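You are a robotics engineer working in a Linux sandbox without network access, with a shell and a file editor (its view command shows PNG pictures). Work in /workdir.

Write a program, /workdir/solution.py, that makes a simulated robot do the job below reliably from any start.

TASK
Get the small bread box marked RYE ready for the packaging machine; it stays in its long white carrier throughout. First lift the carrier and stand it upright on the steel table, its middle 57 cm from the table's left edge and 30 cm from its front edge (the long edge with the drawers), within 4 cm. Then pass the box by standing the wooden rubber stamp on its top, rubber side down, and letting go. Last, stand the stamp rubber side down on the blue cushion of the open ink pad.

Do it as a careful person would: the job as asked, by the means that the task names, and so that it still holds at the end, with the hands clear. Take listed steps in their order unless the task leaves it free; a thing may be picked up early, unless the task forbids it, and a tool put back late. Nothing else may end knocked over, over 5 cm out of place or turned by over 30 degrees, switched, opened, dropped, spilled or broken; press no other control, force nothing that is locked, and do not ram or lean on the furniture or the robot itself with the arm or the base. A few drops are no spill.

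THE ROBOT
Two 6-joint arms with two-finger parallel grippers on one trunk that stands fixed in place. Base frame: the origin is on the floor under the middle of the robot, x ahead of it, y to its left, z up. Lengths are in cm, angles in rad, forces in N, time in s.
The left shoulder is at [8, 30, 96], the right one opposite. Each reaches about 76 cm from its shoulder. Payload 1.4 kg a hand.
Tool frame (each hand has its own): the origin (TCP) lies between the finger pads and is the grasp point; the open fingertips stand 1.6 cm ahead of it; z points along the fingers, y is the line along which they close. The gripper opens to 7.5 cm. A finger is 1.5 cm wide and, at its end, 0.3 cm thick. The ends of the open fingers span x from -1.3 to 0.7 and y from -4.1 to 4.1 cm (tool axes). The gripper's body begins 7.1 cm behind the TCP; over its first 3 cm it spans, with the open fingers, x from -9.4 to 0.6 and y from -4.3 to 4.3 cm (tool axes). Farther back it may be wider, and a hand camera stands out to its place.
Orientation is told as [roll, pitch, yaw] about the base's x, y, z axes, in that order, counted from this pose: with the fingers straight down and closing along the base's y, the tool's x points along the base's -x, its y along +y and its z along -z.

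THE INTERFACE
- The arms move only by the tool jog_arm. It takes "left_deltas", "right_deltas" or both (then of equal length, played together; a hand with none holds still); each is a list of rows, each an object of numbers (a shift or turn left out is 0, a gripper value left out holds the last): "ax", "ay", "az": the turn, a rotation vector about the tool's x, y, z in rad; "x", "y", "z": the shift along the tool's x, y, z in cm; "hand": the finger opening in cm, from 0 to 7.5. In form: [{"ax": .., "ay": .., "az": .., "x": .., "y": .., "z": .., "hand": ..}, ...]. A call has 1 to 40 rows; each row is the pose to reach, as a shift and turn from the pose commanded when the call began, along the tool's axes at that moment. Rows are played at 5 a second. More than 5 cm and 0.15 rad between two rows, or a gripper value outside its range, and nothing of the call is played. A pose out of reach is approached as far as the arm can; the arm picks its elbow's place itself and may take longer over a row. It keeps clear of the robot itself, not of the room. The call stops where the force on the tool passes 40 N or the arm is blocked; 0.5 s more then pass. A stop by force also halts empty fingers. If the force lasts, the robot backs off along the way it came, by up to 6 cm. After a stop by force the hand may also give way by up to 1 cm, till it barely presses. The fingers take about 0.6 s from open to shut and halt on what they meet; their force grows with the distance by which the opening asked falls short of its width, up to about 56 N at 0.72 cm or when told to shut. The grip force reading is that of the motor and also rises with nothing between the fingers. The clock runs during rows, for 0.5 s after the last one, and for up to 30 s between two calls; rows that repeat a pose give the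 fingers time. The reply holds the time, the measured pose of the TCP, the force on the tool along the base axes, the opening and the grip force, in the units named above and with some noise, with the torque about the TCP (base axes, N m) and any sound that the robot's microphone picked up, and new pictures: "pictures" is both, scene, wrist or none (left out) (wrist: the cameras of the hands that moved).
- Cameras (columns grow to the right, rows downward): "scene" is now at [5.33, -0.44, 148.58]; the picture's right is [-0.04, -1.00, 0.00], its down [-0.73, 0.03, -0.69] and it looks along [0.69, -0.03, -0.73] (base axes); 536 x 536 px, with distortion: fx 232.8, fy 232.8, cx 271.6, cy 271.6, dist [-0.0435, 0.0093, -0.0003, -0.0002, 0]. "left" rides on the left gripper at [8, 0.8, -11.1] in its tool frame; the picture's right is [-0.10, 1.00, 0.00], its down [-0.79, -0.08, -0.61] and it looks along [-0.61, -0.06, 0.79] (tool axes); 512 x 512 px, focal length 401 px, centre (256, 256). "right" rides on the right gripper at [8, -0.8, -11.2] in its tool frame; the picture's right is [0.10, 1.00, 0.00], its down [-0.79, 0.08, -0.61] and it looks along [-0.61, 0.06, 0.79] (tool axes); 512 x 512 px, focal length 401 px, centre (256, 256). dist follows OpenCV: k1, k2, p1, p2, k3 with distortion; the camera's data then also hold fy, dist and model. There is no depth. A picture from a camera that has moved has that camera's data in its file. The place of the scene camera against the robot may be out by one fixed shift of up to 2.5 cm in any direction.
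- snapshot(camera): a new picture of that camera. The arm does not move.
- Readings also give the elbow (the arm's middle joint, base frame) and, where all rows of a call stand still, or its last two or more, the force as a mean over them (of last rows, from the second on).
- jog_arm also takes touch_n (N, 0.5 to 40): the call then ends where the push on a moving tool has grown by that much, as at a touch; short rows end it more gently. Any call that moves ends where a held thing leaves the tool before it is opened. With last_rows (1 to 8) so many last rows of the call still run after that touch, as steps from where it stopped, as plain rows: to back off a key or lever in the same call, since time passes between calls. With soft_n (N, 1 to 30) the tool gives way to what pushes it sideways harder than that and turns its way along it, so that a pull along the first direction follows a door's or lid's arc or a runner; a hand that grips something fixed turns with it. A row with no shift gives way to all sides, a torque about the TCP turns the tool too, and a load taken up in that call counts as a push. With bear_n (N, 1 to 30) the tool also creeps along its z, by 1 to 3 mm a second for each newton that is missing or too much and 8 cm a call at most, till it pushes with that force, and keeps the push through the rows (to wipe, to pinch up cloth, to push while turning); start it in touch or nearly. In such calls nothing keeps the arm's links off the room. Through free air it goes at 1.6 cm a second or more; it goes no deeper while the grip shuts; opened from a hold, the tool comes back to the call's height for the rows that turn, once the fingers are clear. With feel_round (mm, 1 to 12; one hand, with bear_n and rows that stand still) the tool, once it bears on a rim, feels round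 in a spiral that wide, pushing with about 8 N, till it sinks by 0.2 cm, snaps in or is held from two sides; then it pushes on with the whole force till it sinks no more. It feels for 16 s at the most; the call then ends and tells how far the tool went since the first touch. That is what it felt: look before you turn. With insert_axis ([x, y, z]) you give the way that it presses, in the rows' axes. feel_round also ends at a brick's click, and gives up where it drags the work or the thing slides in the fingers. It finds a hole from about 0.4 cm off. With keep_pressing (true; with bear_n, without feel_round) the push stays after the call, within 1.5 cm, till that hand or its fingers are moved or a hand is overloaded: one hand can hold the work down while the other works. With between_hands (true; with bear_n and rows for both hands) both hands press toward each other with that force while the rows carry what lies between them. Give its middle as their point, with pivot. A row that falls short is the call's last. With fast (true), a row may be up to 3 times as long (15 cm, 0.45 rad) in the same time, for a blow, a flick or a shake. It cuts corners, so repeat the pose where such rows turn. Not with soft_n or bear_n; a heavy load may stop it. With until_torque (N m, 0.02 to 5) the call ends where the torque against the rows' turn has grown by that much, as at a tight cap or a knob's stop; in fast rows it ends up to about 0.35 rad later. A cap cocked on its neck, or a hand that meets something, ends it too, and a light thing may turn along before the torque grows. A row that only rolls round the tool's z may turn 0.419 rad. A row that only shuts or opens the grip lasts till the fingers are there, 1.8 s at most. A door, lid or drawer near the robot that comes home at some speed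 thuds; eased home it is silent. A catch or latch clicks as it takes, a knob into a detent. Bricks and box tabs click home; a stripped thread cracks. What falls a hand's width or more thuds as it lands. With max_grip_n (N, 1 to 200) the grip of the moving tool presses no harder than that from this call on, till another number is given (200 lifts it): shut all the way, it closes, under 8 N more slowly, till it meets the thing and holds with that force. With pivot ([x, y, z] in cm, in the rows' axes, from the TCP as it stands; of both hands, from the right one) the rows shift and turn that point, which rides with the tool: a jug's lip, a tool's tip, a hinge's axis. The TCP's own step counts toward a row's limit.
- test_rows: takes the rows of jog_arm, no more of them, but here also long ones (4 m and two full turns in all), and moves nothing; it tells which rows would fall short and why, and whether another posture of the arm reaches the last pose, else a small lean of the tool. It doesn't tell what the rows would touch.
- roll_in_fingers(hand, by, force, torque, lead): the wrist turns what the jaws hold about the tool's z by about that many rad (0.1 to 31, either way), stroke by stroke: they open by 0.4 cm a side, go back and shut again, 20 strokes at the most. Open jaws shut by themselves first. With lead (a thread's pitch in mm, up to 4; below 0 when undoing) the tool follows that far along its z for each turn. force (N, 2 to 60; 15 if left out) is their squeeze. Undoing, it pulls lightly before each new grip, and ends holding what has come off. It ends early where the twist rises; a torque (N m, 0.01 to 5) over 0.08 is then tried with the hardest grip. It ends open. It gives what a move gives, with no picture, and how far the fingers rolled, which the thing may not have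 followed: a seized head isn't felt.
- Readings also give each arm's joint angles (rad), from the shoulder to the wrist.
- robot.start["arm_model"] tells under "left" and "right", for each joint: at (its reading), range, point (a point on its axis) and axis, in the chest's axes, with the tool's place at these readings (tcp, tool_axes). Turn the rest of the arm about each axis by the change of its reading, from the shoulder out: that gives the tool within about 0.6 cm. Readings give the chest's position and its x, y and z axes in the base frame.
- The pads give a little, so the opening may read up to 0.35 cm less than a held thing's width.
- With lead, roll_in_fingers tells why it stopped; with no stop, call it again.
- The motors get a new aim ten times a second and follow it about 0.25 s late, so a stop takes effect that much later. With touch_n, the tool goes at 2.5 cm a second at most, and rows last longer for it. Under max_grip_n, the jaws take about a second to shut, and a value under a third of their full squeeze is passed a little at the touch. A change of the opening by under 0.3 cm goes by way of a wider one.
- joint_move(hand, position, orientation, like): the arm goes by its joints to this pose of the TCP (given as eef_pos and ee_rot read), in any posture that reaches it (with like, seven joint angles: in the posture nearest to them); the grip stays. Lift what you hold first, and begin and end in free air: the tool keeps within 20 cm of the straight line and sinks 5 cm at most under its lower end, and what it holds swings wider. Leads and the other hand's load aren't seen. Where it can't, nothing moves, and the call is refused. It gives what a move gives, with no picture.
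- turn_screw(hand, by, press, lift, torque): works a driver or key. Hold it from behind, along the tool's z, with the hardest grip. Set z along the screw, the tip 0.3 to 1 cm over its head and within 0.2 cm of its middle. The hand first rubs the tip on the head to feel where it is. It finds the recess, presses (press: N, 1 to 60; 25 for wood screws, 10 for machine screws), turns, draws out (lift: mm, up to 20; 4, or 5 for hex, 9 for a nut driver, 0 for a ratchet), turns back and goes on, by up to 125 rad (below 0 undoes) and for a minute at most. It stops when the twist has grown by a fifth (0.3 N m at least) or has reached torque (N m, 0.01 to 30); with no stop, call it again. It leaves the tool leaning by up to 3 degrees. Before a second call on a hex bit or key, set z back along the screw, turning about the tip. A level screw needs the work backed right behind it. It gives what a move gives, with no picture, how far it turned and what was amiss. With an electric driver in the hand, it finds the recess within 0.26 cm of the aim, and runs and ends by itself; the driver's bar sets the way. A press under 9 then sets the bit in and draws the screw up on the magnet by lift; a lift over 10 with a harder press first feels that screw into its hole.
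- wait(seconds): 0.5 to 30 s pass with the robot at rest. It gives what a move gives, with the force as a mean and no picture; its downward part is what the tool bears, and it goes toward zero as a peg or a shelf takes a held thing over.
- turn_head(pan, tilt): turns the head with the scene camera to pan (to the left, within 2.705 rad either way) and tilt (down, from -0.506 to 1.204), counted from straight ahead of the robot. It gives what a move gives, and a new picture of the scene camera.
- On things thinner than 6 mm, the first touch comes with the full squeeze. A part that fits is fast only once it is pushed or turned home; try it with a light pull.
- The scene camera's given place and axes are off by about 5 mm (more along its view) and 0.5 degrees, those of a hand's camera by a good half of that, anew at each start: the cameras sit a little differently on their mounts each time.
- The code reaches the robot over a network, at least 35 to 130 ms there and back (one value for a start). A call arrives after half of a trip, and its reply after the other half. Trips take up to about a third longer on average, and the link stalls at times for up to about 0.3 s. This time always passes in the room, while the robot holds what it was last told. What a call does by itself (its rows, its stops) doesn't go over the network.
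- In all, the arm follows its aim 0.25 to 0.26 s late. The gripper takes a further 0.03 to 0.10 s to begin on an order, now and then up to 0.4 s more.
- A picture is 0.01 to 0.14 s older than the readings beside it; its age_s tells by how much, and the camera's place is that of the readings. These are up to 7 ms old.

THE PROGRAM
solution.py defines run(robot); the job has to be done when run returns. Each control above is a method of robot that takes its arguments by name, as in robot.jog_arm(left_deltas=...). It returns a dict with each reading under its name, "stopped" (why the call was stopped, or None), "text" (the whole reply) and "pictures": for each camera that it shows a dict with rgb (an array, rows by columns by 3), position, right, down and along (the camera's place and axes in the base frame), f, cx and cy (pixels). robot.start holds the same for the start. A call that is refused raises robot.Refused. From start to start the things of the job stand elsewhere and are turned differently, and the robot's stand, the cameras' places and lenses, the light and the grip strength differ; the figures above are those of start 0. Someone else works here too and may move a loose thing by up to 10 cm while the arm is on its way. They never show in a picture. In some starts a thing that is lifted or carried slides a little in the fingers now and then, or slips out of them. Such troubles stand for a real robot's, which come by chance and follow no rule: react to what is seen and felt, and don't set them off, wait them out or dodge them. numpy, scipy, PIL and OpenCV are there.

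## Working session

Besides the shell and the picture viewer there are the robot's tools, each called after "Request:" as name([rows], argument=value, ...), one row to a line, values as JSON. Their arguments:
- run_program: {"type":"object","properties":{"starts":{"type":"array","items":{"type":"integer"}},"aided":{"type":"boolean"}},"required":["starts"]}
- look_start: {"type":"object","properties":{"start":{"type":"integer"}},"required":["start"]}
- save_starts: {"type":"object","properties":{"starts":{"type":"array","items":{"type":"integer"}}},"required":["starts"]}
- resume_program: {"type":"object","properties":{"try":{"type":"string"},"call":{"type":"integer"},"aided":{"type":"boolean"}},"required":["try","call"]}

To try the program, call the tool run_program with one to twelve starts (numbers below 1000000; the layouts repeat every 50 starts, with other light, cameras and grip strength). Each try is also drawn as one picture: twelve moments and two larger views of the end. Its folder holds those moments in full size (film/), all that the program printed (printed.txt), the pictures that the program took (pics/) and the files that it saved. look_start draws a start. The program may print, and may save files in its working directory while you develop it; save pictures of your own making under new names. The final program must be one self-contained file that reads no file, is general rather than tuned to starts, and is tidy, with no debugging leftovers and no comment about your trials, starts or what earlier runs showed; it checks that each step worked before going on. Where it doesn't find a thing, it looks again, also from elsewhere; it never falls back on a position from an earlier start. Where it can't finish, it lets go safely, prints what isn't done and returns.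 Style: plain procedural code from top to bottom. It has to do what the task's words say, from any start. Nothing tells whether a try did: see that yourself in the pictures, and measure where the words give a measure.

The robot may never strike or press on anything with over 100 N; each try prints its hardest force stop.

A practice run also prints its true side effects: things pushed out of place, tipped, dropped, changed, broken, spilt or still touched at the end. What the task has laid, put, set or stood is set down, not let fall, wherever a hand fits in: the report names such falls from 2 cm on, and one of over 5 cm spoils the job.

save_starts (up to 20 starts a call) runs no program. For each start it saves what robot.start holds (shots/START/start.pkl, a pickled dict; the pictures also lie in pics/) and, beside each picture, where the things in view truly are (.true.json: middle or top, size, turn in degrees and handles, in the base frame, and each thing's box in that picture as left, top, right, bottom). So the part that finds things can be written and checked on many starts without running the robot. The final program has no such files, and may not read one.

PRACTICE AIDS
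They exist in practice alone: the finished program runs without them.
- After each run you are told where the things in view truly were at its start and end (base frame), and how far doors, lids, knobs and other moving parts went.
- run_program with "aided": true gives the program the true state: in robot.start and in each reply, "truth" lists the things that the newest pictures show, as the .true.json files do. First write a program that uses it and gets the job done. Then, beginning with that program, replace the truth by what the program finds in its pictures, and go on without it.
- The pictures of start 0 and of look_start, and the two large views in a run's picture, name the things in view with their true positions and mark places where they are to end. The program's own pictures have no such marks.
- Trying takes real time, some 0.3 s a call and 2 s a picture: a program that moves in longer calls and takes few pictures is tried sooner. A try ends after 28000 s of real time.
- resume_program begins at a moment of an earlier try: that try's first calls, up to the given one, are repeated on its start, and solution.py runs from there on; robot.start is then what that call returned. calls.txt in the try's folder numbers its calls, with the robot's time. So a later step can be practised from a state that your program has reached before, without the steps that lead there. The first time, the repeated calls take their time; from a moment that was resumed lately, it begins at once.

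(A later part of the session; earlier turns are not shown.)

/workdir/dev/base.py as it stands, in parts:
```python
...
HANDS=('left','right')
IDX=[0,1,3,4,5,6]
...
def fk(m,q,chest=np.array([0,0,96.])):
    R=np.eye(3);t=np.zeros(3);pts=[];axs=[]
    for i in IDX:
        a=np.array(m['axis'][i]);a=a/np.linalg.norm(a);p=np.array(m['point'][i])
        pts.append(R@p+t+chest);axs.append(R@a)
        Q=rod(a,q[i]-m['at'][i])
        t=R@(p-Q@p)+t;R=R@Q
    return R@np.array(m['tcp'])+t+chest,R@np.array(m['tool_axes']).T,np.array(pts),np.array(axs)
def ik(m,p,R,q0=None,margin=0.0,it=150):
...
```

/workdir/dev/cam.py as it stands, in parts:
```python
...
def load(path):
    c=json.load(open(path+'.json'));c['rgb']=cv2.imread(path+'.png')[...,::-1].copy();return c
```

View /workdir/dev/m.png

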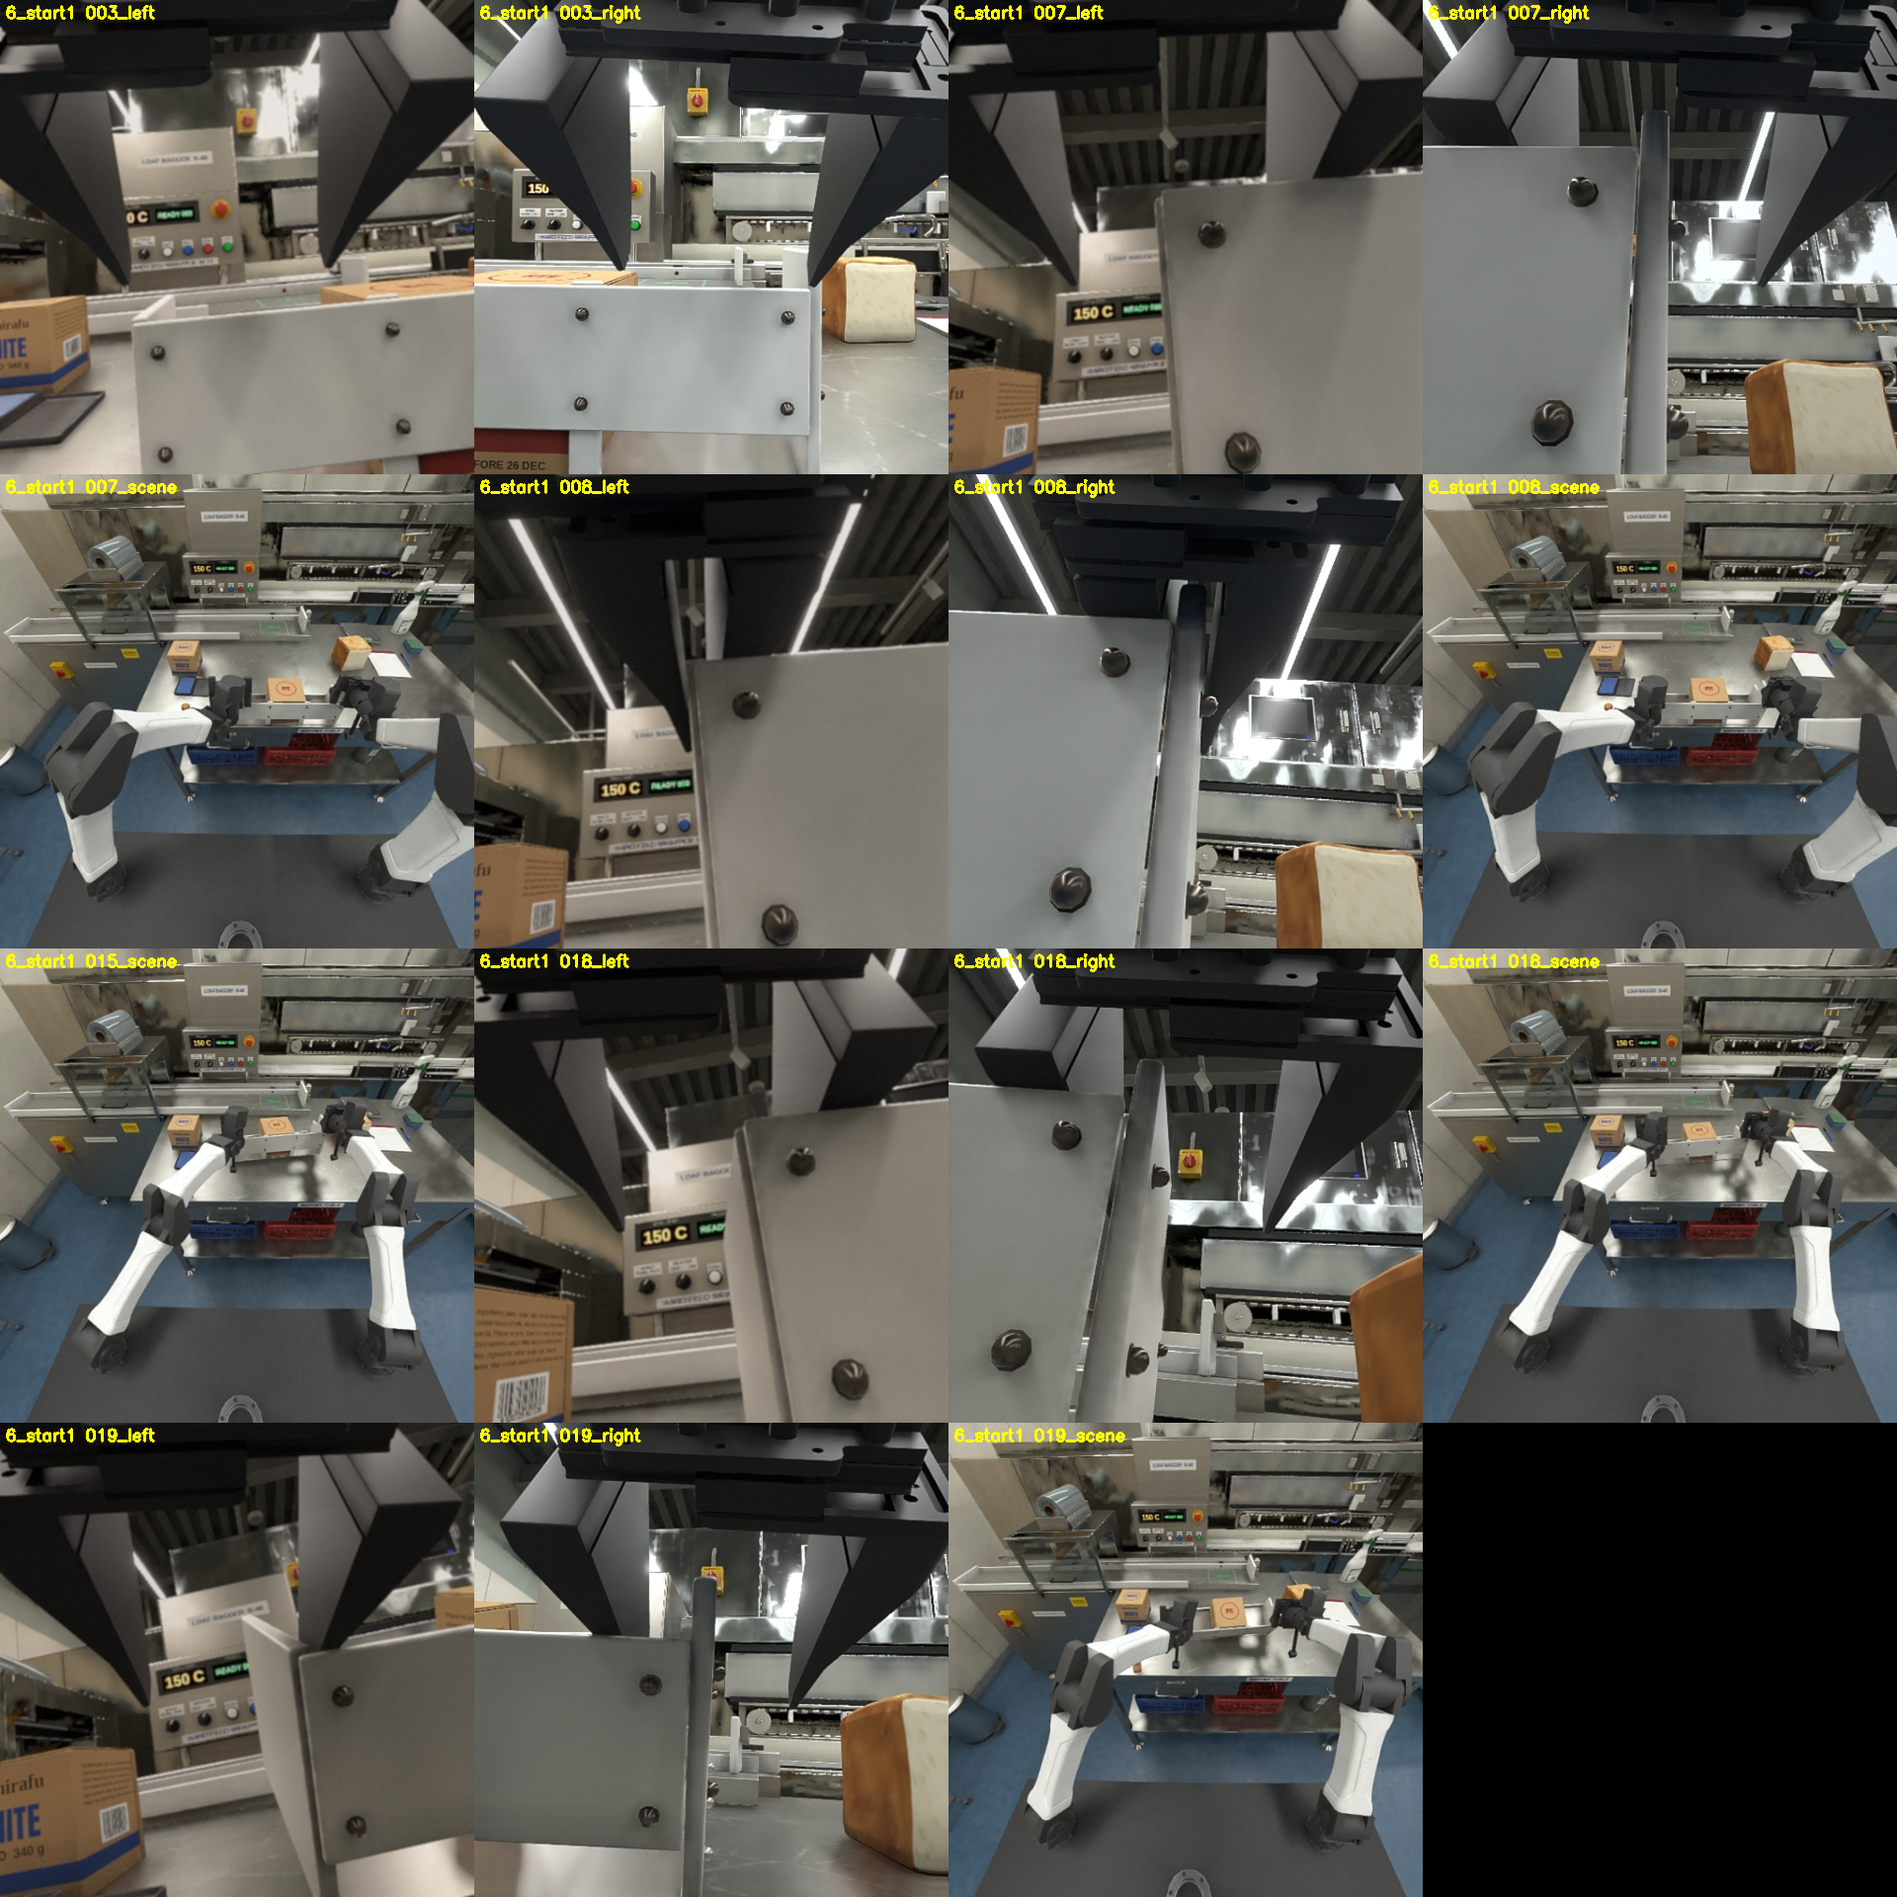

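```bash
cd /workdir/dev; cat > stiff.py <<'E'
from base import *
import sys
L=pickle.load(open(sys.argv[1],'rb'));M=L[0][0]['arm_model']
np.set_printoptions(suppress=True,linewidth=200,precision=3)
for h in HANDS:
  for i,(r,A) in enumerate(L[:16]):
    q=np.array(r[h+'_joint angles']);P,Q,pts,axs=fk(M[h],q)
    qc,e=ik(M[h],*A[h],q)
    F=np.array(r[h+'_force']);T=np.array(r[h+'_ft_torque'])
    tau=-(np.cross(axs,(P-pts)/100)@F+axs@T)
    print(h,i,'fkerr',np.round(P-r[h+'_eef_pos'],2),'dq',(qc-q)[IDX],'tau',np.round(tau,2))
E
python3 stiff.py ../runs/006_start1/log.pkl
```

```text
left 0 fkerr [ 0.03  0.01 -0.01] dq [ 0.     0.    -0.     0.002 -0.     0.   ] tau [ 0.16 -0.01 -0.13 -0.12 -0.1   0.03]
left 1 fkerr [-0.   -0.03  0.02] dq [-0.002 -0.009 -0.018  0.012 -0.     0.   ] tau [-0.04 -0.85 -0.8  -0.1  -0.02  0.04]
left 2 fkerr [-0.02 -0.01  0.02] dq [ 0.    -0.001  0.01  -0.018 -0.     0.002] tau [-0.06  0.71  1.86  1.04  0.02 -0.02]
left 3 fkerr [-0.04 -0.02  0.03] dq [ 0.004  0.013 -0.007  0.006  0.004  0.007] tau [ 0.88 -0.8  -2.45 -1.71 -0.29  0.29]
left 4 fkerr [0.   0.01 0.01] dq [-0.003 -0.014  0.009 -0.007  0.002 -0.003] tau [-0.    0.4   1.27  0.6   0.27 -0.07]
left 5 fkerr [-0.01 -0.03 -0.04] dq [-0.005  0.01  -0.008 -0.01  -0.01  -0.006] tau [ 0.57  0.12 -1.74 -0.94 -0.65  0.18]
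left 6 fkerr [-0.02 -0.08  0.06] dq [-0.007  0.011 -0.008 -0.01  -0.013 -0.006] tau [ 0.38  0.22 -1.08 -0.59 -0.48  0.15]
left 7 fkerr [-0.03 -0.03 -0.02] dq [-0.005  0.011  0.01  -0.017 -0.006 -0.006] tau [-0.72  0.51  0.48  0.19  0.15 -0.04]
left 8 fkerr [ 0.02  0.04 -0.06] dq [-0.003  0.008  0.007 -0.003 -0.01  -0.   ] tau [-0.36  0.66  0.55  0.12 -0.   -0.01]
left 9 fkerr [-0.   -0.04  0.  ] dq [-0.002 -0.055 -0.037 -0.096  0.019 -0.001] tau [-0.   -4.74 -4.11 -1.86  0.07  0.07]
left 10 fkerr [-0.04 -0.03 -0.01] dq [-0.002 -0.055 -0.035 -0.099  0.019  0.001] tau [-0.69 -4.31 -2.38 -1.    0.7  -0.12]
left 11 fkerr [ 0.    0.07 -0.06] dq [-0.006 -0.024 -0.051 -0.099  0.003  0.011] tau [ 0.62 -3.59 -5.2  -2.69 -1.03  0.44]
left 12 fkerr [-0.01 -0.01 -0.03] dq [-0.008 -0.026 -0.049 -0.102  0.003  0.013] tau [-0.03 -4.59 -5.04 -2.63 -0.64  0.29]
left 13 fkerr [-0.02 -0.   -0.11] dq [-0.007 -0.033 -0.041 -0.104  0.009  0.015] tau [ 0.58 -5.1  -5.02 -2.93 -0.89  0.33]
left 14 fkerr [ 0.    0.02 -0.05] dq [-0.006 -0.025 -0.063 -0.088  0.007  0.014] tau [ 0.37 -4.48 -4.12 -2.75 -0.87  0.46]
left 15 fkerr [0.06 0.07 0.05] dq [-0.004 -0.011 -0.059 -0.075  0.007  0.001] tau [-0.34 -3.43 -2.18 -0.97  0.1  -0.02]
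right 0 fkerr [ 0.03 -0.07  0.01] dq [ 0.002 -0.     0.001 -0.    -0.     0.001] tau [-0.14 -0.06 -0.03 -0.01  0.07 -0.02]
right 1 fkerr [-0.   -0.04 -0.01] dq [-0.    -0.012 -0.006  0.002 -0.     0.001] tau [ 0.08 -0.63 -1.01 -0.48 -0.02  0.02]
right 2 fkerr [ 0.01  0.01 -0.01] dq [-0.003 -0.001  0.003 -0.006 -0.005  0.002] tau [ 0.23  0.55  1.8   1.09 -0.1   0.07]
right 3 fkerr [0.02 0.04 0.04] dq [ 0.002  0.004 -0.007 -0.006  0.006  0.004] tau [ 0.1  -0.75 -2.16 -1.35 -0.02  0.05]
right 4 fkerr [ 0.01  0.01 -0.05] dq [-0.004  0.011  0.006 -0.012 -0.005 -0.001] tau [-0.56  1.23  1.61  0.71  0.15 -0.01]
right 5 fkerr [-0.03 -0.01 -0.08] dq [ 0.004  0.013 -0.017 -0.008  0.008  0.002] tau [ 0.   -0.12 -1.36 -0.63  0.07  0.  ]
right 6 fkerr [ 0.01  0.08 -0.02] dq [ 0.002  0.014 -0.015 -0.006  0.007  0.001] tau [ 0.31 -0.2  -1.81 -0.73 -0.01  0.01]
right 7 fkerr [-0.01  0.06 -0.03] dq [ 0.002  0.007  0.004 -0.006  0.007  0.001] tau [ 0.12  1.14  1.04  0.49 -0.03  0.03]
right 8 fkerr [ 0.   -0.01 -0.05] dq [-0.003  0.007  0.003 -0.006 -0.002  0.059] tau [-0.2   0.73  0.6   0.25 -0.26  0.64]
right 9 fkerr [-0.   -0.   -0.06] dq [-0.    -0.046 -0.046 -0.128 -0.015  0.013] tau [-0.57 -5.42 -5.28 -2.67 -0.03  0.11]
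right 10 fkerr [-0.01  0.02 -0.02] dq [-0.    -0.047 -0.046 -0.128 -0.015  0.011] tau [-0.41 -5.74 -4.4  -2.23 -0.19  0.19]
right 11 fkerr [-0.01  0.06  0.01] dq [-0.001 -0.026 -0.045 -0.126 -0.005  0.003] tau [-0.12 -2.76 -5.06 -2.4   0.03 -0.02]
right 12 fkerr [ 0.01 -0.06 -0.07] dq [ 0.001 -0.028 -0.046 -0.128 -0.008  0.004] tau [-0.15 -3.56 -4.46 -2.28  0.02  0.03]
right 13 fkerr [ 0.   -0.03 -0.03] dq [ 0.001 -0.026 -0.052 -0.125 -0.01   0.005] tau [-0.08 -3.55 -5.44 -2.95  0.17  0.05]
right 14 fkerr [-0.01  0.    0.06] dq [ 0.002 -0.033 -0.043 -0.126 -0.011  0.005] tau [ 0.01 -4.36 -5.27 -3.34  0.19 -0.02]
right 15 fkerr [-0.02 -0.04 -0.09] dq [-0.001 -0.044 -0.039 -0.134 -0.012  0.012] tau [-0.64 -4.95 -5.36 -3.39  0.33  0.  ]
```

```bash
cd /workdir; cat > dev/p_head.py <<'E'
"""Move the bread carrier to its place, pass the RYE box with the stamp, put the stamp on the ink pad.

Lengths are in cm. Headings, dips and yaws are in degrees. A pose is a pair (position, rotation matrix).
"""
import cv2
import numpy as np
from scipy.spatial.transform import Rotation

HANDS = ("left", "right")
UP = np.array([0.0, 0.0, 1.0])

# The workplace
TABLE_Z = 86.0
GOAL_FROM_FRONT, GOAL_FROM_LEFT = 30.0, 57.0
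BOX_TOP = 11.5
CUSHION_TOP = 1.4

# The carrier in its own frame: origin on the table under its middle, x to its back, y to its left
END_WALL_Y = {"left": 19.0, "right": -18.65}
FRONT_WALL_BACK, FRONT_WALL_TOP = -5.9, 11.85
CARRIER_HALF = np.array([7.3, 19.35, 6.9])
LOAD_PER_HAND = 5.6

# The stamp in its own frame: origin in the middle of the rubber, x along the block
KNOB_Z = 6.2

# The arms
SWIVEL = {"left": np.array([6.0, 30.0, 96.0]), "right": np.array([6.0, -30.0, 96.0])}
UPPER_ARM, FOREARM, WRIST_LINK = 26.4, 25.2, 7.4
WRIST_IN_TOOL = np.array([-4.4, 0.0, -16.6])
STIFFNESS = (1000.0, 8000.0, 8000.0)  # wrist, elbow, shoulder in N cm per rad
OPEN = 7.5

state = {}
E
cat > dev/p_geo.py <<'E'


# ---------------------------------------------------------------- geometry

def turn(yaw):
    return Rotation.from_euler("z", yaw, degrees=True).as_matrix()


def spin(vector):
    return Rotation.from_rotvec(vector).as_matrix()


def from_readings(angles):
    return Rotation.from_euler("xyz", angles).as_matrix() @ np.diag([-1.0, 1.0, -1.0])


def attitude(dip, heading):
    """Jaws level, fingers pointing along the heading and dipping below the horizontal."""
    return from_readings(np.radians([0.0, dip - 90.0, heading]))


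def bearing(vector):
    return float(np.degrees(np.arctan2(vector[1], vector[0])))


def wrap(angle, period=180.0):
    return (angle + period / 2) % period - period / 2


def unit(vector):
    return vector / np.linalg.norm(vector, axis=-1, keepdims=True)


def between(start, end, share):
    twist = Rotation.from_matrix(end[1] @ start[1].T).as_rotvec()
    return start[0] + (end[0] - start[0]) * share, spin(twist * share) @ start[1]


def shifted(pose, shift):
    return pose[0] + np.asarray(shift, float), pose[1]


def arm_shape(hand, pose):
    """Wrist, elbow and shoulder points for a tool pose, their common axis, and the reach to spare."""
    position, axes = pose
    hinge = position + axes @ WRIST_IN_TOOL
    outward = unit((hinge - SWIVEL[hand]) * [1, 1, 0])
    side = np.cross(UP, outward)
    link = unit(axes[:, 2] - side * (axes[:, 2] @ side))
    wrist, shoulder = hinge - WRIST_LINK * link, SWIVEL[hand] + 2.0 * outward
    span = np.linalg.norm(wrist - shoulder)
    opening = np.arccos(np.clip((UPPER_ARM ** 2 + span ** 2 - FOREARM ** 2) / (2 * UPPER_ARM * span), -1, 1))
    elbow = shoulder + UPPER_ARM * spin(-side * opening) @ unit(wrist - shoulder)
    forearm = unit(wrist - elbow)
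    wrist_bend = np.arctan2(np.cross(forearm, link) @ side, forearm @ link) - 0.24
    spare = UPPER_ARM + FOREARM - span
    if abs(wrist_bend) > 1.48 or abs(axes[:, 2] @ side) > 0.93 or span < 14.0:
        spare = -10.0
    return (wrist, elbow, shoulder), side, spare


def spare_reach(hand, pose):
    return arm_shape(hand, pose)[2]


def against_sag(hand, pose, load):
    """The pose to command so that the soft joints give way to the wanted one under a load in N."""
    joints, side, _ = arm_shape(hand, pose)
    position, axes = pose
    for joint, stiffness in zip(joints, STIFFNESS):
        lever = np.cross(side, UP) @ (pose[0] - joint) + 2.0
        lift = spin(-side * load * lever / stiffness)
        position, axes = joint + lift @ (position - joint), lift @ axes
    return position, axes
E
cat > dev/p_move.py <<'E'


# ---------------------------------------------------------------- moving

def measured(hand):
    reading = state["reading"]
    return np.array(reading[hand + "_eef_pos"]), from_readings(reading[hand + "_ee_rot"])


def opening(hand):
    return state["reading"][hand + "_gripper_width"]


def send(goals, width=None, step=3.0, hold=0, **options):
    """Command the hands straight to their goal poses. False if the call was cut short."""
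    aim = state["aim"]
    moves = {hand: np.r_[aim[hand][1].T @ (goal[0] - aim[hand][0]),
                         Rotation.from_matrix(aim[hand][1].T @ goal[1]).as_rotvec()]
             for hand, goal in goals.items()}
    needed = max(max(np.linalg.norm(m[:3]) / step, np.linalg.norm(m[3:]) / (0.04 * step)) for m in moves.values())
    count = int(np.clip(np.ceil(needed), 1, 40 - hold))
    grip = {} if width is None else {"hand": width}
    for hand, move in moves.items():
        options[hand + "_deltas"] = [
            dict(zip(("x", "y", "z", "ax", "ay", "az"), (move * min(row / count, 1.0)).tolist()), **grip)
            for row in range(1, count + hold + 1)]
    reading = state["reading"] = state["robot"].jog_arm(**options)
    for hand, goal in goals.items():
        cut_short = reading["stopped"] or hand + " hand out of reach" in reading["text"]
        aim[hand] = measured(hand) if cut_short else goal
    return not reading["stopped"]


def move(goals, step=3.0, within=0.3):
    """Move through free air, then make up for what the soft joints fall short."""
    if not send(goals, step=step):
        return False
    for _ in range(3):
        now = {hand: measured(hand) for hand in goals}
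        off = [hand for hand in goals if np.linalg.norm(goals[hand][0] - now[hand][0]) > within]
        if not off:
            break
        aim = state["aim"]
        if any(np.linalg.norm(aim[hand][0] - now[hand][0]) > 2.5 for hand in off):
            return False
        if not send({hand: shifted(aim[hand], 0.8 * (goals[hand][0] - now[hand][0])) for hand in off}, step=step):
            return False
    return True


def set_jaws(hands, width, **options):
    return send({hand: state["aim"][hand] for hand in hands}, width=width, hold=3, **options)


def relax(hands):
    """Command the hands to where they are, so that they push on nothing."""
    send({hand: measured(hand) for hand in hands}, step=1.5)


def picture(camera):
    reading = state["reading"] = state["robot"].snapshot(camera=camera)
    return reading["pictures"][camera]


def park(hands=HANDS):
    """Take the hands up and aside, out of the head's view of the table."""
    goals = {hand: (np.array([28.0, 48.0 * side, 110.0]), attitude(35, 25 * side))
             for hand, side in zip(HANDS, (1, -1)) if hand in hands}
    goals = {hand: goal for hand, goal in goals.items() if np.linalg.norm(goal[0] - measured(hand)[0]) > 3}
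    if not goals:
        return
    raised = {}
    for hand in goals:
        position, axes = measured(hand)
        pose = (np.r_[position[:2], max(position[2], 109.0)], attitude(35, bearing(np.cross(axes[:, 1], UP))))
        while spare_reach(hand, pose) < 0.5 and np.linalg.norm(pose[0] - SWIVEL[hand]) > 45:
            pose = shifted(pose, unit((SWIVEL[hand] - position) * [1, 1, 0]))
        raised[hand] = pose
    send(raised)
    send(goals, step=3.6)
E
cat > dev/p_dbg.py <<'E'


# ---------------------------------------------------------------- development only
import pickle
LOG = []
class Spy:
    def __init__(self, robot):
        self.robot = robot; self.start = robot.start; self.Refused = robot.Refused
        self.note('start', {}, robot.start)
    def note(self, name, kw, r):
        LOG.append((name, {k: v for k, v in r.items() if k != 'pictures'}, list(r.get('pictures') or {}), dict(state.get('aim', {}))))
        if 'truth' in r:
            for t in r['truth']:
                state.setdefault('truth', {})[t['name'] + ('T' if 'top' in t else '')] = t
        if name == 'jog_arm':
            for h in HANDS:
                if h + '_deltas' in kw:
                    R = from_readings(r[h + '_ee_rot'])
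                    print('  #%d %s %s dip %.0f hd %.0f F %s w %.2f/%.0f t %.0f' % (len(LOG) - 1, h, r[h + '_eef_pos'], np.degrees(np.arcsin(-R[2, 2])), bearing(np.cross(R[:, 1], UP)), r[h + '_force'], r[h + '_gripper_width'], r[h + '_gripper_force'], r['clock']))
        elif name != 'start':
            print('  #%d %s %s' % (len(LOG) - 1, name, kw))
        for l in r['text'].split('\n'):
            if not l.startswith(('clock', 'left_', 'right_', 'chest', 'head', 'stops so far')) and 'joints allow' not in l: print('   TEXT', l)
    def __getattr__(self, name):
        def call(**kw):
            r = getattr(self.robot, name)(**kw); self.note(name, kw, r); return r
        return call
_run = run
def run(robot):
    try: _run(Spy(robot))
    finally: pickle.dump(LOG, open('log.pkl', 'wb'))
E
cat > dev/p_aid.py <<'E'


def T(name):
    t = state['truth'][name]
    return t
def show(*names):
    for n in names:
        t = state['truth'].get(n)
        if t: print('     ', n, t['centre'], t['yaw'], t['tilt'], t['foot_top_z'])

def wall_grip(hand, dip, depth):
    clearance = 0.0 if hand == "left" else 0.4
    slope = np.radians(dip)
    z = FRONT_WALL_TOP + clearance - depth * np.tan(slope) + 0.65 / np.cos(slope)
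    return np.array([FRONT_WALL_BACK + depth, END_WALL_Y[hand], z]), attitude(dip, 0)

def placed(frame, pose):
    return frame[0] + frame[1] @ pose[0], frame[1] @ pose[1]

def within_reach(frame, grips, spare=0.15):
    back = unit((SWIVEL["left"] - frame[0]) * [1, 1, 0])
    for short in np.arange(0, 12, 0.2):
        trial = shifted(frame, back * short)
        if all(spare_reach(h, placed(trial, g)) > spare for h, g in grips.items()):
            break
    return trial, short

def plan_carry(goal):
    best = None
    for yaw in (0, 4, 8):
        for dip, depth in ((35, 4.2), (30, 4.0), (25, 3.6), (20, 3.2), (15, 2.9)):
            for rdip in (30, 20, 10):
                grips = {"left": wall_grip("left", dip, depth), "right": wall_grip("right", rdip, 4.0)}
                short = within_reach((goal + UP * 0.5, turn(yaw)), grips, 0.15)[1]
                roomy = within_reach((goal + UP * 3, turn(yaw)), grips, 1.0)[1]
                cost = short + 0.1 * roomy + 0.02 * yaw - 0.02 * dip - 0.005 * rdip
                if best is None or cost < best[0]:
                    best = cost, yaw, grips, (yaw, dip, rdip, short)
    print('carry plan', best[3])
    return best[1], best[2]

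def run(robot):
    state.update(robot=robot, reading=robot.start)
    state["aim"] = {h: measured(h) for h in HANDS}
    send({h: shifted(measured(h), UP * 9) for h in HANDS})
    park()
    state["reading"] = robot.turn_head(pan=0.08, tilt=0.87)
    tb = T('buffer tableT')['top']; G = np.array([tb[0] - 9, tb[1] + 14, 86])
    car = lambda: (np.r_[T('walled loaf carrier')['centre'][:2], 86], turn(T('walled loaf carrier')['yaw']))
    show('walled loaf carrier', 'rubber stamp', 'ink pad')
    yaw, grips = plan_carry(G)
    for attempt in range(3):
        for k in range(3):
            C = car()
            send({h: placed(C, (np.array([-13, y, 15.]), attitude(35, 0))) for h, y in zip(HANDS, (13, -12.5))}, pictures='both')
            show('walled loaf carrier')
            if np.linalg.norm(C[0] - car()[0]) < 1: break
        C = car()
        send({h: placed(C, shifted(g, [-4, 0, 5])) for h, g in grips.items()})
        move({h: placed(C, shifted(g, [0, 0, 3])) for h, g in grips.items()}, step=1.5, within=0.5)
        send({h: shifted(state['aim'][h], -UP * 3.6) for h in HANDS}, step=1.0, pictures='both')
        show('walled loaf carrier')
        set_jaws(HANDS, 0, pictures='scene')
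        show('walled loaf carrier')
        C = car()
        held = {h: (C[1].T @ (measured(h)[0] - C[0]), C[1].T @ measured(h)[1]) for h in HANDS}
        end = (G, turn(yaw))
        way = [shifted(between(C, end, t), UP * 4) for t in (0, .33, .66, 1)] + [shifted(end, UP * 1.5), shifted(end, -UP * .7)]
        ok = True
        for w in way:
            w = within_reach(w, held)[0]
            send({h: against_sag(h, placed(w, held[h]), LOAD_PER_HAND) for h in HANDS}, step=1.5, pictures='both')
            show('walled loaf carrier', 'small rye bread box')
            if min(opening(h) for h in HANDS) < .4: ok = False; break
        send({h: (np.r_[measured(h)[0][:2], 86 + held[h][0][2]], measured(h)[1]) for h in HANDS}, step=1)
        relax(HANDS)
        set_jaws(HANDS, OPEN, pictures='scene')
        show('walled loaf carrier')
        send({h: shifted(measured(h), [-2, 0, 4.5]) for h in HANDS}, step=1.5)
        send({h: shifted(measured(h), [-10, 0, 3]) for h in HANDS})
        park()
        picture('scene')
        show('walled loaf carrier', 'small rye bread box', 'rubber stamp', 'ink pad')
        print('CARRIER OFF', np.linalg.norm(car()[0] - G))
        if ok: break

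    def stamp():
        t = T('rubber stamp'); return np.r_[t['centre'][:2], t['foot_top_z'][0]], t['yaw'], t['tilt']
    def reach(h, foot, dip):
        hd = bearing(foot - SWIVEL[h]); return spare_reach(h, (foot + UP * (KNOB_Z + 1.5), attitude(dip, hd))) > .3
    def transfer(h, dip, target, turn_to=None):
        foot, syaw, tilt = stamp()
        if tilt > 20: print('STAMP DOWN'); return False
        hd = bearing(foot - SWIVEL[h]); hd2 = bearing(target() - SWIVEL[h])
        if turn_to is not None:
            e = wrap(turn_to - syaw - (hd2 - hd)); hd -= np.clip(e * .65, -45, 45); hd2 += np.clip(e * .35, -25, 25)
        R = attitude(dip, hd); back = turn(hd) @ [-1, 0, 0]
        if measured(h)[0][2] > 107: send({h: (np.r_[(foot + 9 * back)[:2], 109], R)})
        for k in range(3):
            foot = stamp()[0]
            send({h: (foot + UP * (KNOB_Z + 2.5) + 8 * back, R)}, pictures='both'); show('rubber stamp')
            if np.linalg.norm(foot - stamp()[0]) < 1: break
        move({h: (foot + UP * KNOB_Z, R)}, step=1.5)
        picture(h)
        set_jaws([h], 0, max_grip_n=30, pictures='both'); show('rubber stamp')
        off = measured(h)[0] - stamp()[0]
        R2 = attitude(dip, hd2); back2 = turn(hd2) @ [-1, 0, 0]; off = turn(hd2 - hd) @ off
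        t = target()
        a = foot + UP * (KNOB_Z + 3.5); b = t + off + UP * 3
        way = [(a + back, R)]
        lane = car()[0][0] - 16
        if foot[2] > 90: way += [(np.r_[lane, a[1], a[2]], R), (np.r_[lane, a[1], b[2]], R)]
        if t[2] > 90: way += [(np.r_[min(lane, a[0]), a[1], a[2]], R), (np.r_[lane, b[1], a[2]], R2), (np.r_[lane, b[1], b[2]], R2)]
        elif turn_to is not None: way += [(b + 6 * back2 + turn(hd2) @ [0, 6, -1], R2)]
        way += [(b + back2, R2)]
        for w in way:
            send({h: w}, step=2, pictures='both'); show('rubber stamp')
            if opening(h) < 1: print('STAMP LOST'); break
        else:
            t = target()
            move({h: (t + off + UP * 1.2, R2)}, step=1.5)
            send({h: shifted(state['aim'][h], -UP * 2.0)}, step=.7, pictures='both'); show('rubber stamp')
            relax([h])
        set_jaws([h], OPEN, pictures='both'); show('rubber stamp')
        send({h: shifted(measured(h), 8 * back2 + UP * 2.5)}, step=2, pictures='both'); show('rubber stamp')
        return True
    box = lambda: np.r_[T('small rye bread box')['centre'][:2], 97.5]
    pad = lambda: np.array(T('ink padT')['top'])
    relay = lambda: np.array([G[0] - 19, G[1] + 22, 86])
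    if not reach('right', stamp()[0], 30):
        if not transfer('left', 35, relay): return
        park()
    dip = [d for d in (35, 30, 25, 22, 20) if reach('right', box() - [2, 0, 0], d) and reach('right', stamp()[0], d) or d == 20][0]
    if not transfer('right', dip, lambda: box() - [0 if reach('right', box(), dip) else 2, 0, 0]): return
    if not transfer('right', dip, relay): return
    park(); picture('scene')
    if not transfer('left', 35 if reach('left', pad() + [2, 0, 0], 35) else 30, pad, T('ink padT')['yaw']): return
    park(); picture('scene'); show('rubber stamp'); print(T('ink padT'))
E
cd dev; cat p_head.py p_geo.py p_move.py p_aid.py p_dbg.py > ../solution.py; python3 - <<'E'
exec(open('p_head.py').read()+open('p_geo.py').read())
import kin,pickle
M=pickle.load(open('../shots/0/start.pkl','rb'))['arm_model']
for h,p,d,hd in [('left',[60,0,97],20,0),('right',[50,-30,100],40,30),('left',[40,20,92],70,-30),('left',[28,48,110],35,25)]:
    P=(np.array(p,float),attitude(d,hd));q,e=kin.ik(M[h],*P);print(np.round(q,2),e,np.round(kin.fk(M[h],q)[2][[3,2,1]],1).tolist());print(arm_shape(h,P))
E
```

```text
[ 0.64  0.69  0.    1.38 -0.07  2.17  0.25] 0.00022739411328421798 [[40.5, 4.0, 109.9], [21.0, 18.7, 116.4], [7.6, 28.8, 96.0]]
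((array([ 40.52282228,   4.04688772, 109.87880757]), array([ 21.05287562,  18.68374758, 116.3381814 ]), array([ 7.59864321, 28.79819308, 96.        ])), array([ 0.60090346,  0.79932161, -0.        ]), np.float64(8.134496625319159))
[-0.14  0.14  0.    1.78  0.47  1.08 -0.46] 0.0001288754837042168 [[36.4, -34.3, 119.5], [11.6, -30.8, 122.2], [8.0, -30.3, 96.0]]
((array([ 36.41738704, -34.24375727, 119.43311668]), array([ 11.60409551, -30.7818693 , 122.14529199]), array([  7.98081451, -30.27635825,  96.        ])), array([ 0.13817913,  0.99040725, -0.        ]), np.float64(14.539375752099552))
[ 0.28  0.19  0.    1.86  0.76  1.49 -0.23] 0.00017875908674994223 [[36.3, 21.4, 116.1], [12.7, 28.1, 121.9], [7.9, 29.5, 96.0]]
((array([ 36.29449739,  21.44085179, 116.08219563]), array([ 12.70541734,  28.10550873, 121.92836105]), array([ 7.92465771, 29.45622367, 96.        ])), array([ 0.27188816,  0.96232886, -0.        ]), np.float64(15.929443916894712))
[-0.84 -0.54  0.    1.99  0.77  1.24 -0.24] 0.002471776141826341 [[14.0, 38.9, 127.6], [-1.7, 21.4, 118.6], [7.3, 31.5, 96.0]]
((array([ 14.02860401,  38.93892794, 127.60727968]), array([ -1.71347905,  21.41192749, 118.6612707 ]), array([ 7.33641768, 31.48794751, 96.        ])), array([-0.74397375,  0.66820884,  0.        ]), np.float64(18.443965920590685))
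```

Request:
run_program(starts=[2,3], aided=true)

```text
start 2: the program crashed; ended at 100 s after 60 calls; force stops 0; side effects: none; picture: runs/007_start2/film.png
truly, at the start (base frame, cm): walled loaf carrier middle [51.0, -15.1, 92.9], turned 0.0 degrees; buffer table top [80.0, -29.0, 86.0], turned -90.0 degrees; rubber stamp middle [43.5, 13.5, 89.9], turned -169.0 degrees; small rye bread box middle [51.5, -15.0, 92.0], turned -90.0 degrees; ink pad top [62.8, 23.0, 87.4], turned 41.0 degrees; ink pad middle [60.4, 25.7, 86.8], turned 41.0 degrees; tool drawer middle [57.5, 6.0, 74.3], slid to 0.0 (shut 0.0, open 36.0); small white bread box middle [78.5, 26.0, 91.5], turned -92.0 degrees
truly, at the end (base frame, cm): walled loaf carrier middle [72.1, -15.2, 92.9], turned 0.0 degrees; rubber stamp middle [43.5, 13.5, 89.9], turned -169.0 degrees; small rye bread box middle [72.6, -14.8, 92.0], turned -90.0 degrees; ink pad top [62.8, 23.0, 87.4], turned 41.0 degrees
truly, parts that move: tool drawer slides from 0 (shut) to 360 (open) mm: 0 at the start, 0 to 0 on the way, 0 at the end; supply drawer slides from 0 (shut) to 360 (open) mm: 0 at the start, 0 to 0 on the way, 0 at the end; feed pusher slides from 0 (shut) to 1280 (open) mm: 0 at the start, 0 to 0 on the way, 0 at the end
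t [70.28, -33.72, 97.62] dip 22 hd -1 F [0.0, -0.5, 1.0] w 0.80/50 t 89
  #54 left [69.37, 4.05, 97.51] dip 22 hd -1 F [-0.3, 0.6, -0.9] w 0.80/50 t 90
  #54 right [70.27, -33.73, 97.66] dip 22 hd -1 F [-0.7, -0.4, 0.0] w 0.80/50 t 90
  #55 left [69.4, 4.08, 97.43] dip 22 hd -1 F [-3.9, 2.9, -1.1] w 7.49/0 t 92
  #55 right [71.0, -33.86, 98.91] dip 18 hd 0 F [1.8, -0.7, 0.0] w 7.49/0 t 92
   TEXT left hand out of reach, approached as far as the arm can: row 1 (row 1: the arm is stretched; short by 0.0 cm and 0.052 rad)
      walled loaf carrier [72.1, -15.2, 92.9] 0.0 0 [86.0, 99.8]
  #56 left [68.33, 3.99, 102.21] dip 23 hd -2 F [3.1, -0.8, -2.0] w 7.49/0 t 93
  #56 right [69.76, -33.78, 104.9] dip 15 hd 1 F [3.7, -0.7, -0.6] w 7.49/0 t 93
  #57 left [59.37, 3.79, 106.73] dip 23 hd -2 F [8.8, -5.9, 4.1] w 7.49/0 t 95
  #57 right [60.36, -33.55, 108.95] dip 11 hd 2 F [7.2, 0.5, 1.4] w 7.49/0 t 95
  #58 left [58.08, 4.5, 109.88] dip 36 hd -2 F [3.9, -3.8, 0.8] w 7.49/0 t 96
  #58 right [60.4, -33.37, 110.68] dip 30 hd 2 F [-6.0, -1.6, -5.1] w 7.49/0 t 96
  #59 left [28.39, 47.85, 111.39] dip 35 hd 25 F [-0.4, -2.7, -6.2] w 7.49/0 t 100
  #59 right [28.58, -48.14, 109.67] dip 30 hd -24 F [2.3, 1.7, -2.4] w 7.49/0 t 100
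  #60 snapshot {'camera': 'scene'}
   TEXT taken
      walled loaf carrier [72.1, -15.2, 92.9] 0.0 0 [86.0, 99.8]
      small rye bread box [72.6, -14.8, 92.0] -90.0 0 [86.5, 97.5]
      rubber stamp [43.5, 13.5, 89.9] -169.0 0 [86.0, 93.8]
      ink pad [60.4, 25.7, 86.8] 41.0 0 [86.0, 87.6]
CARRIER OFF 1.1180339887498891
Traceback (most recent call last):
  File "solution.py", line 356, in run
    try: _run(Spy(robot))
         ~~~~^^^^^^^^^^^^
  File "solution.py", line 322, in run
    if not transfer('right', dip, lambda: box() - [0 if reach('right', box(), dip) else 2, 0, 0]): return
           ~~~~~~~~^^^^^^^^^^^^^^^^^^^^^^^^^^^^^^^^^^^^^^^^^^^^^^^^^^^^^^^^^^^^^^^^^^^^^^^^^^^^^^
  File "solution.py", line 286, in transfer
    if measured(h)[0][2] > 107: send({h: (np.r_[(foot + 9 * back)[:2], 109], R)})
       ~~~~~~~~^^^
  File "solution.py", line 115, in measured
    return np.array(reading[hand + "_eef_pos"]), from_readings(reading[hand + "_ee_rot"])
                    ~~~~~~~^^^^^^^^^^^^^^^^^^^
KeyError: 'right_eef_pos'

start 3: the program crashed; ended at 40 s after 24 calls; force stops 0; side effects: none; picture: runs/007_start3/film.png
truly, at the start (base frame, cm): walled loaf carrier middle [44.6, -10.1, 92.9], turned 0.0 degrees; buffer table top [75.0, -24.0, 86.0], turned -90.0 degrees; rubber stamp middle [40.4, 27.9, 89.9], turned 102.0 degrees; small rye bread box middle [45.1, -10.0, 92.0], turned -90.0 degrees; ink pad top [60.2, 29.2, 87.4], turned 96.0 degrees; supply drawer middle [52.5, -59.0, 74.3], slid to 0.0 (shut 0.0, open 36.0); ink pad middle [56.6, 28.8, 86.8], turned 96.0 degrees; tool drawer middle [52.5, 11.0, 74.3], slid to 0.0 (shut 0.0, open 36.0); bread block middle [75.0, -45.0, 91.9]; small white bread box middle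 [72.1, 31.0, 91.5], turned -92.0 degrees; writing pad middle [75.0, -65.0, 86.4], turned -94.0 degrees
truly, at the end (base frame, cm): walled loaf carrier middle [66.4, -10.7, 92.9], turned -1.0 degrees; buffer table top [75.0, -24.0, 86.0], turned -90.0 degrees; rubber stamp middle [40.4, 27.9, 89.9], turned 102.0 degrees; small rye bread box middle [66.9, -10.6, 92.0], turned -91.0 degrees; ink pad top [60.2, 29.2, 87.4], turned 96.0 degrees; supply drawer middle [52.5, -59.0, 74.3], slid to 0.0 (shut 0.0, open 36.0); ink pad middle [56.6, 28.8, 86.8], turned 96.0 degrees
truly, parts that move: supply drawer slides from 0 (shut) to 360 (open) mm: 0 at the start, 0 to 0 on the way, 0 at the end; tool drawer slides from 0 (shut) to 360 (open) mm: 0 at the start, 0 to 0 on the way, 0 at the end; feed pusher slides from 0 (shut) to 1280 (open) mm: 0 at the start, 0 to 0 on the way, 0 at the end
ad box [66.8, -10.6, 92.1] -91.0 1 [86.5, 97.7]
  #17 left [65.23, 8.51, 96.26] dip 32 hd -2 F [5.5, -2.1, 3.7] w 0.78/59 t 29
  #17 right [64.43, -29.11, 97.21] dip 27 hd 0 F [2.5, -0.6, 2.0] w 0.78/59 t 29
  #18 left [65.22, 8.5, 96.27] dip 32 hd -2 F [0.6, -0.6, 1.5] w 0.78/59 t 30
  #18 right [64.43, -29.13, 97.24] dip 27 hd 0 F [1.1, 0.2, 0.5] w 0.78/59 t 30
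  #19 left [65.22, 8.53, 96.24] dip 32 hd -2 F [-1.9, 0.2, -0.7] w 7.48/0 t 32
  #19 right [64.76, -29.15, 97.72] dip 26 hd 0 F [0.3, 0.5, -1.3] w 7.50/0 t 32
      walled loaf carrier [66.4, -10.7, 92.9] -1.0 0 [86.0, 99.8]
  #20 left [63.65, 8.55, 100.06] dip 32 hd -2 F [6.6, -1.2, -0.5] w 7.48/0 t 34
  #20 right [63.18, -29.17, 102.27] dip 24 hd 0 F [0.5, -0.8, -2.5] w 7.50/0 t 34
  #21 left [54.14, 8.21, 103.08] dip 31 hd -2 F [6.9, -3.8, 1.7] w 7.48/0 t 35
  #21 right [53.35, -29.11, 105.74] dip 22 hd 0 F [7.0, 0.5, 3.2] w 7.50/0 t 35
  #22 left [54.07, 8.06, 109.39] dip 33 hd -1 F [-8.7, 6.0, -5.6] w 7.48/0 t 36
  #22 right [53.31, -28.83, 109.74] dip 32 hd 0 F [-7.5, -0.7, -5.0] w 7.50/0 t 36
  #23 left [27.5, 47.74, 109.04] dip 34 hd 26 F [0.9, -2.3, -4.2] w 7.48/0 t 40
  #23 right [28.26, -48.06, 110.0] dip 32 hd -25 F [2.7, 0.8, -0.5] w 7.50/0 t 40
  #24 snapshot {'camera': 'scene'}
   TEXT taken
      walled loaf carrier [66.4, -10.7, 92.9] -1.0 0 [86.0, 99.8]
      small rye bread box [66.9, -10.6, 92.0] -91.0 0 [86.5, 97.5]
      rubber stamp [40.4, 27.9, 89.9] 102.0 0 [86.0, 93.8]
      ink pad [56.6, 28.8, 86.8] 96.0 0 [86.0, 87.6]
CARRIER OFF 0.8062257748298571
Traceback (most recent call last):
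  File "solution.py", line 356, in run
    try: _run(Spy(robot))
         ~~~~^^^^^^^^^^^^
  File "solution.py", line 322, in run
    if not transfer('right', dip, lambda: box() - [0 if reach('right', box(), dip) else 2, 0, 0]): return
           ~~~~~~~~^^^^^^^^^^^^^^^^^^^^^^^^^^^^^^^^^^^^^^^^^^^^^^^^^^^^^^^^^^^^^^^^^^^^^^^^^^^^^^
  File "solution.py", line 286, in transfer
    if measured(h)[0][2] > 107: send({h: (np.r_[(foot + 9 * back)[:2], 109], R)})
       ~~~~~~~~^^^
  File "solution.py", line 115, in measured
    return np.array(reading[hand + "_eef_pos"]), from_readings(reading[hand + "_ee_rot"])
                    ~~~~~~~^^^^^^^^^^^^^^^^^^^
KeyError: 'right_eef_pos'
```

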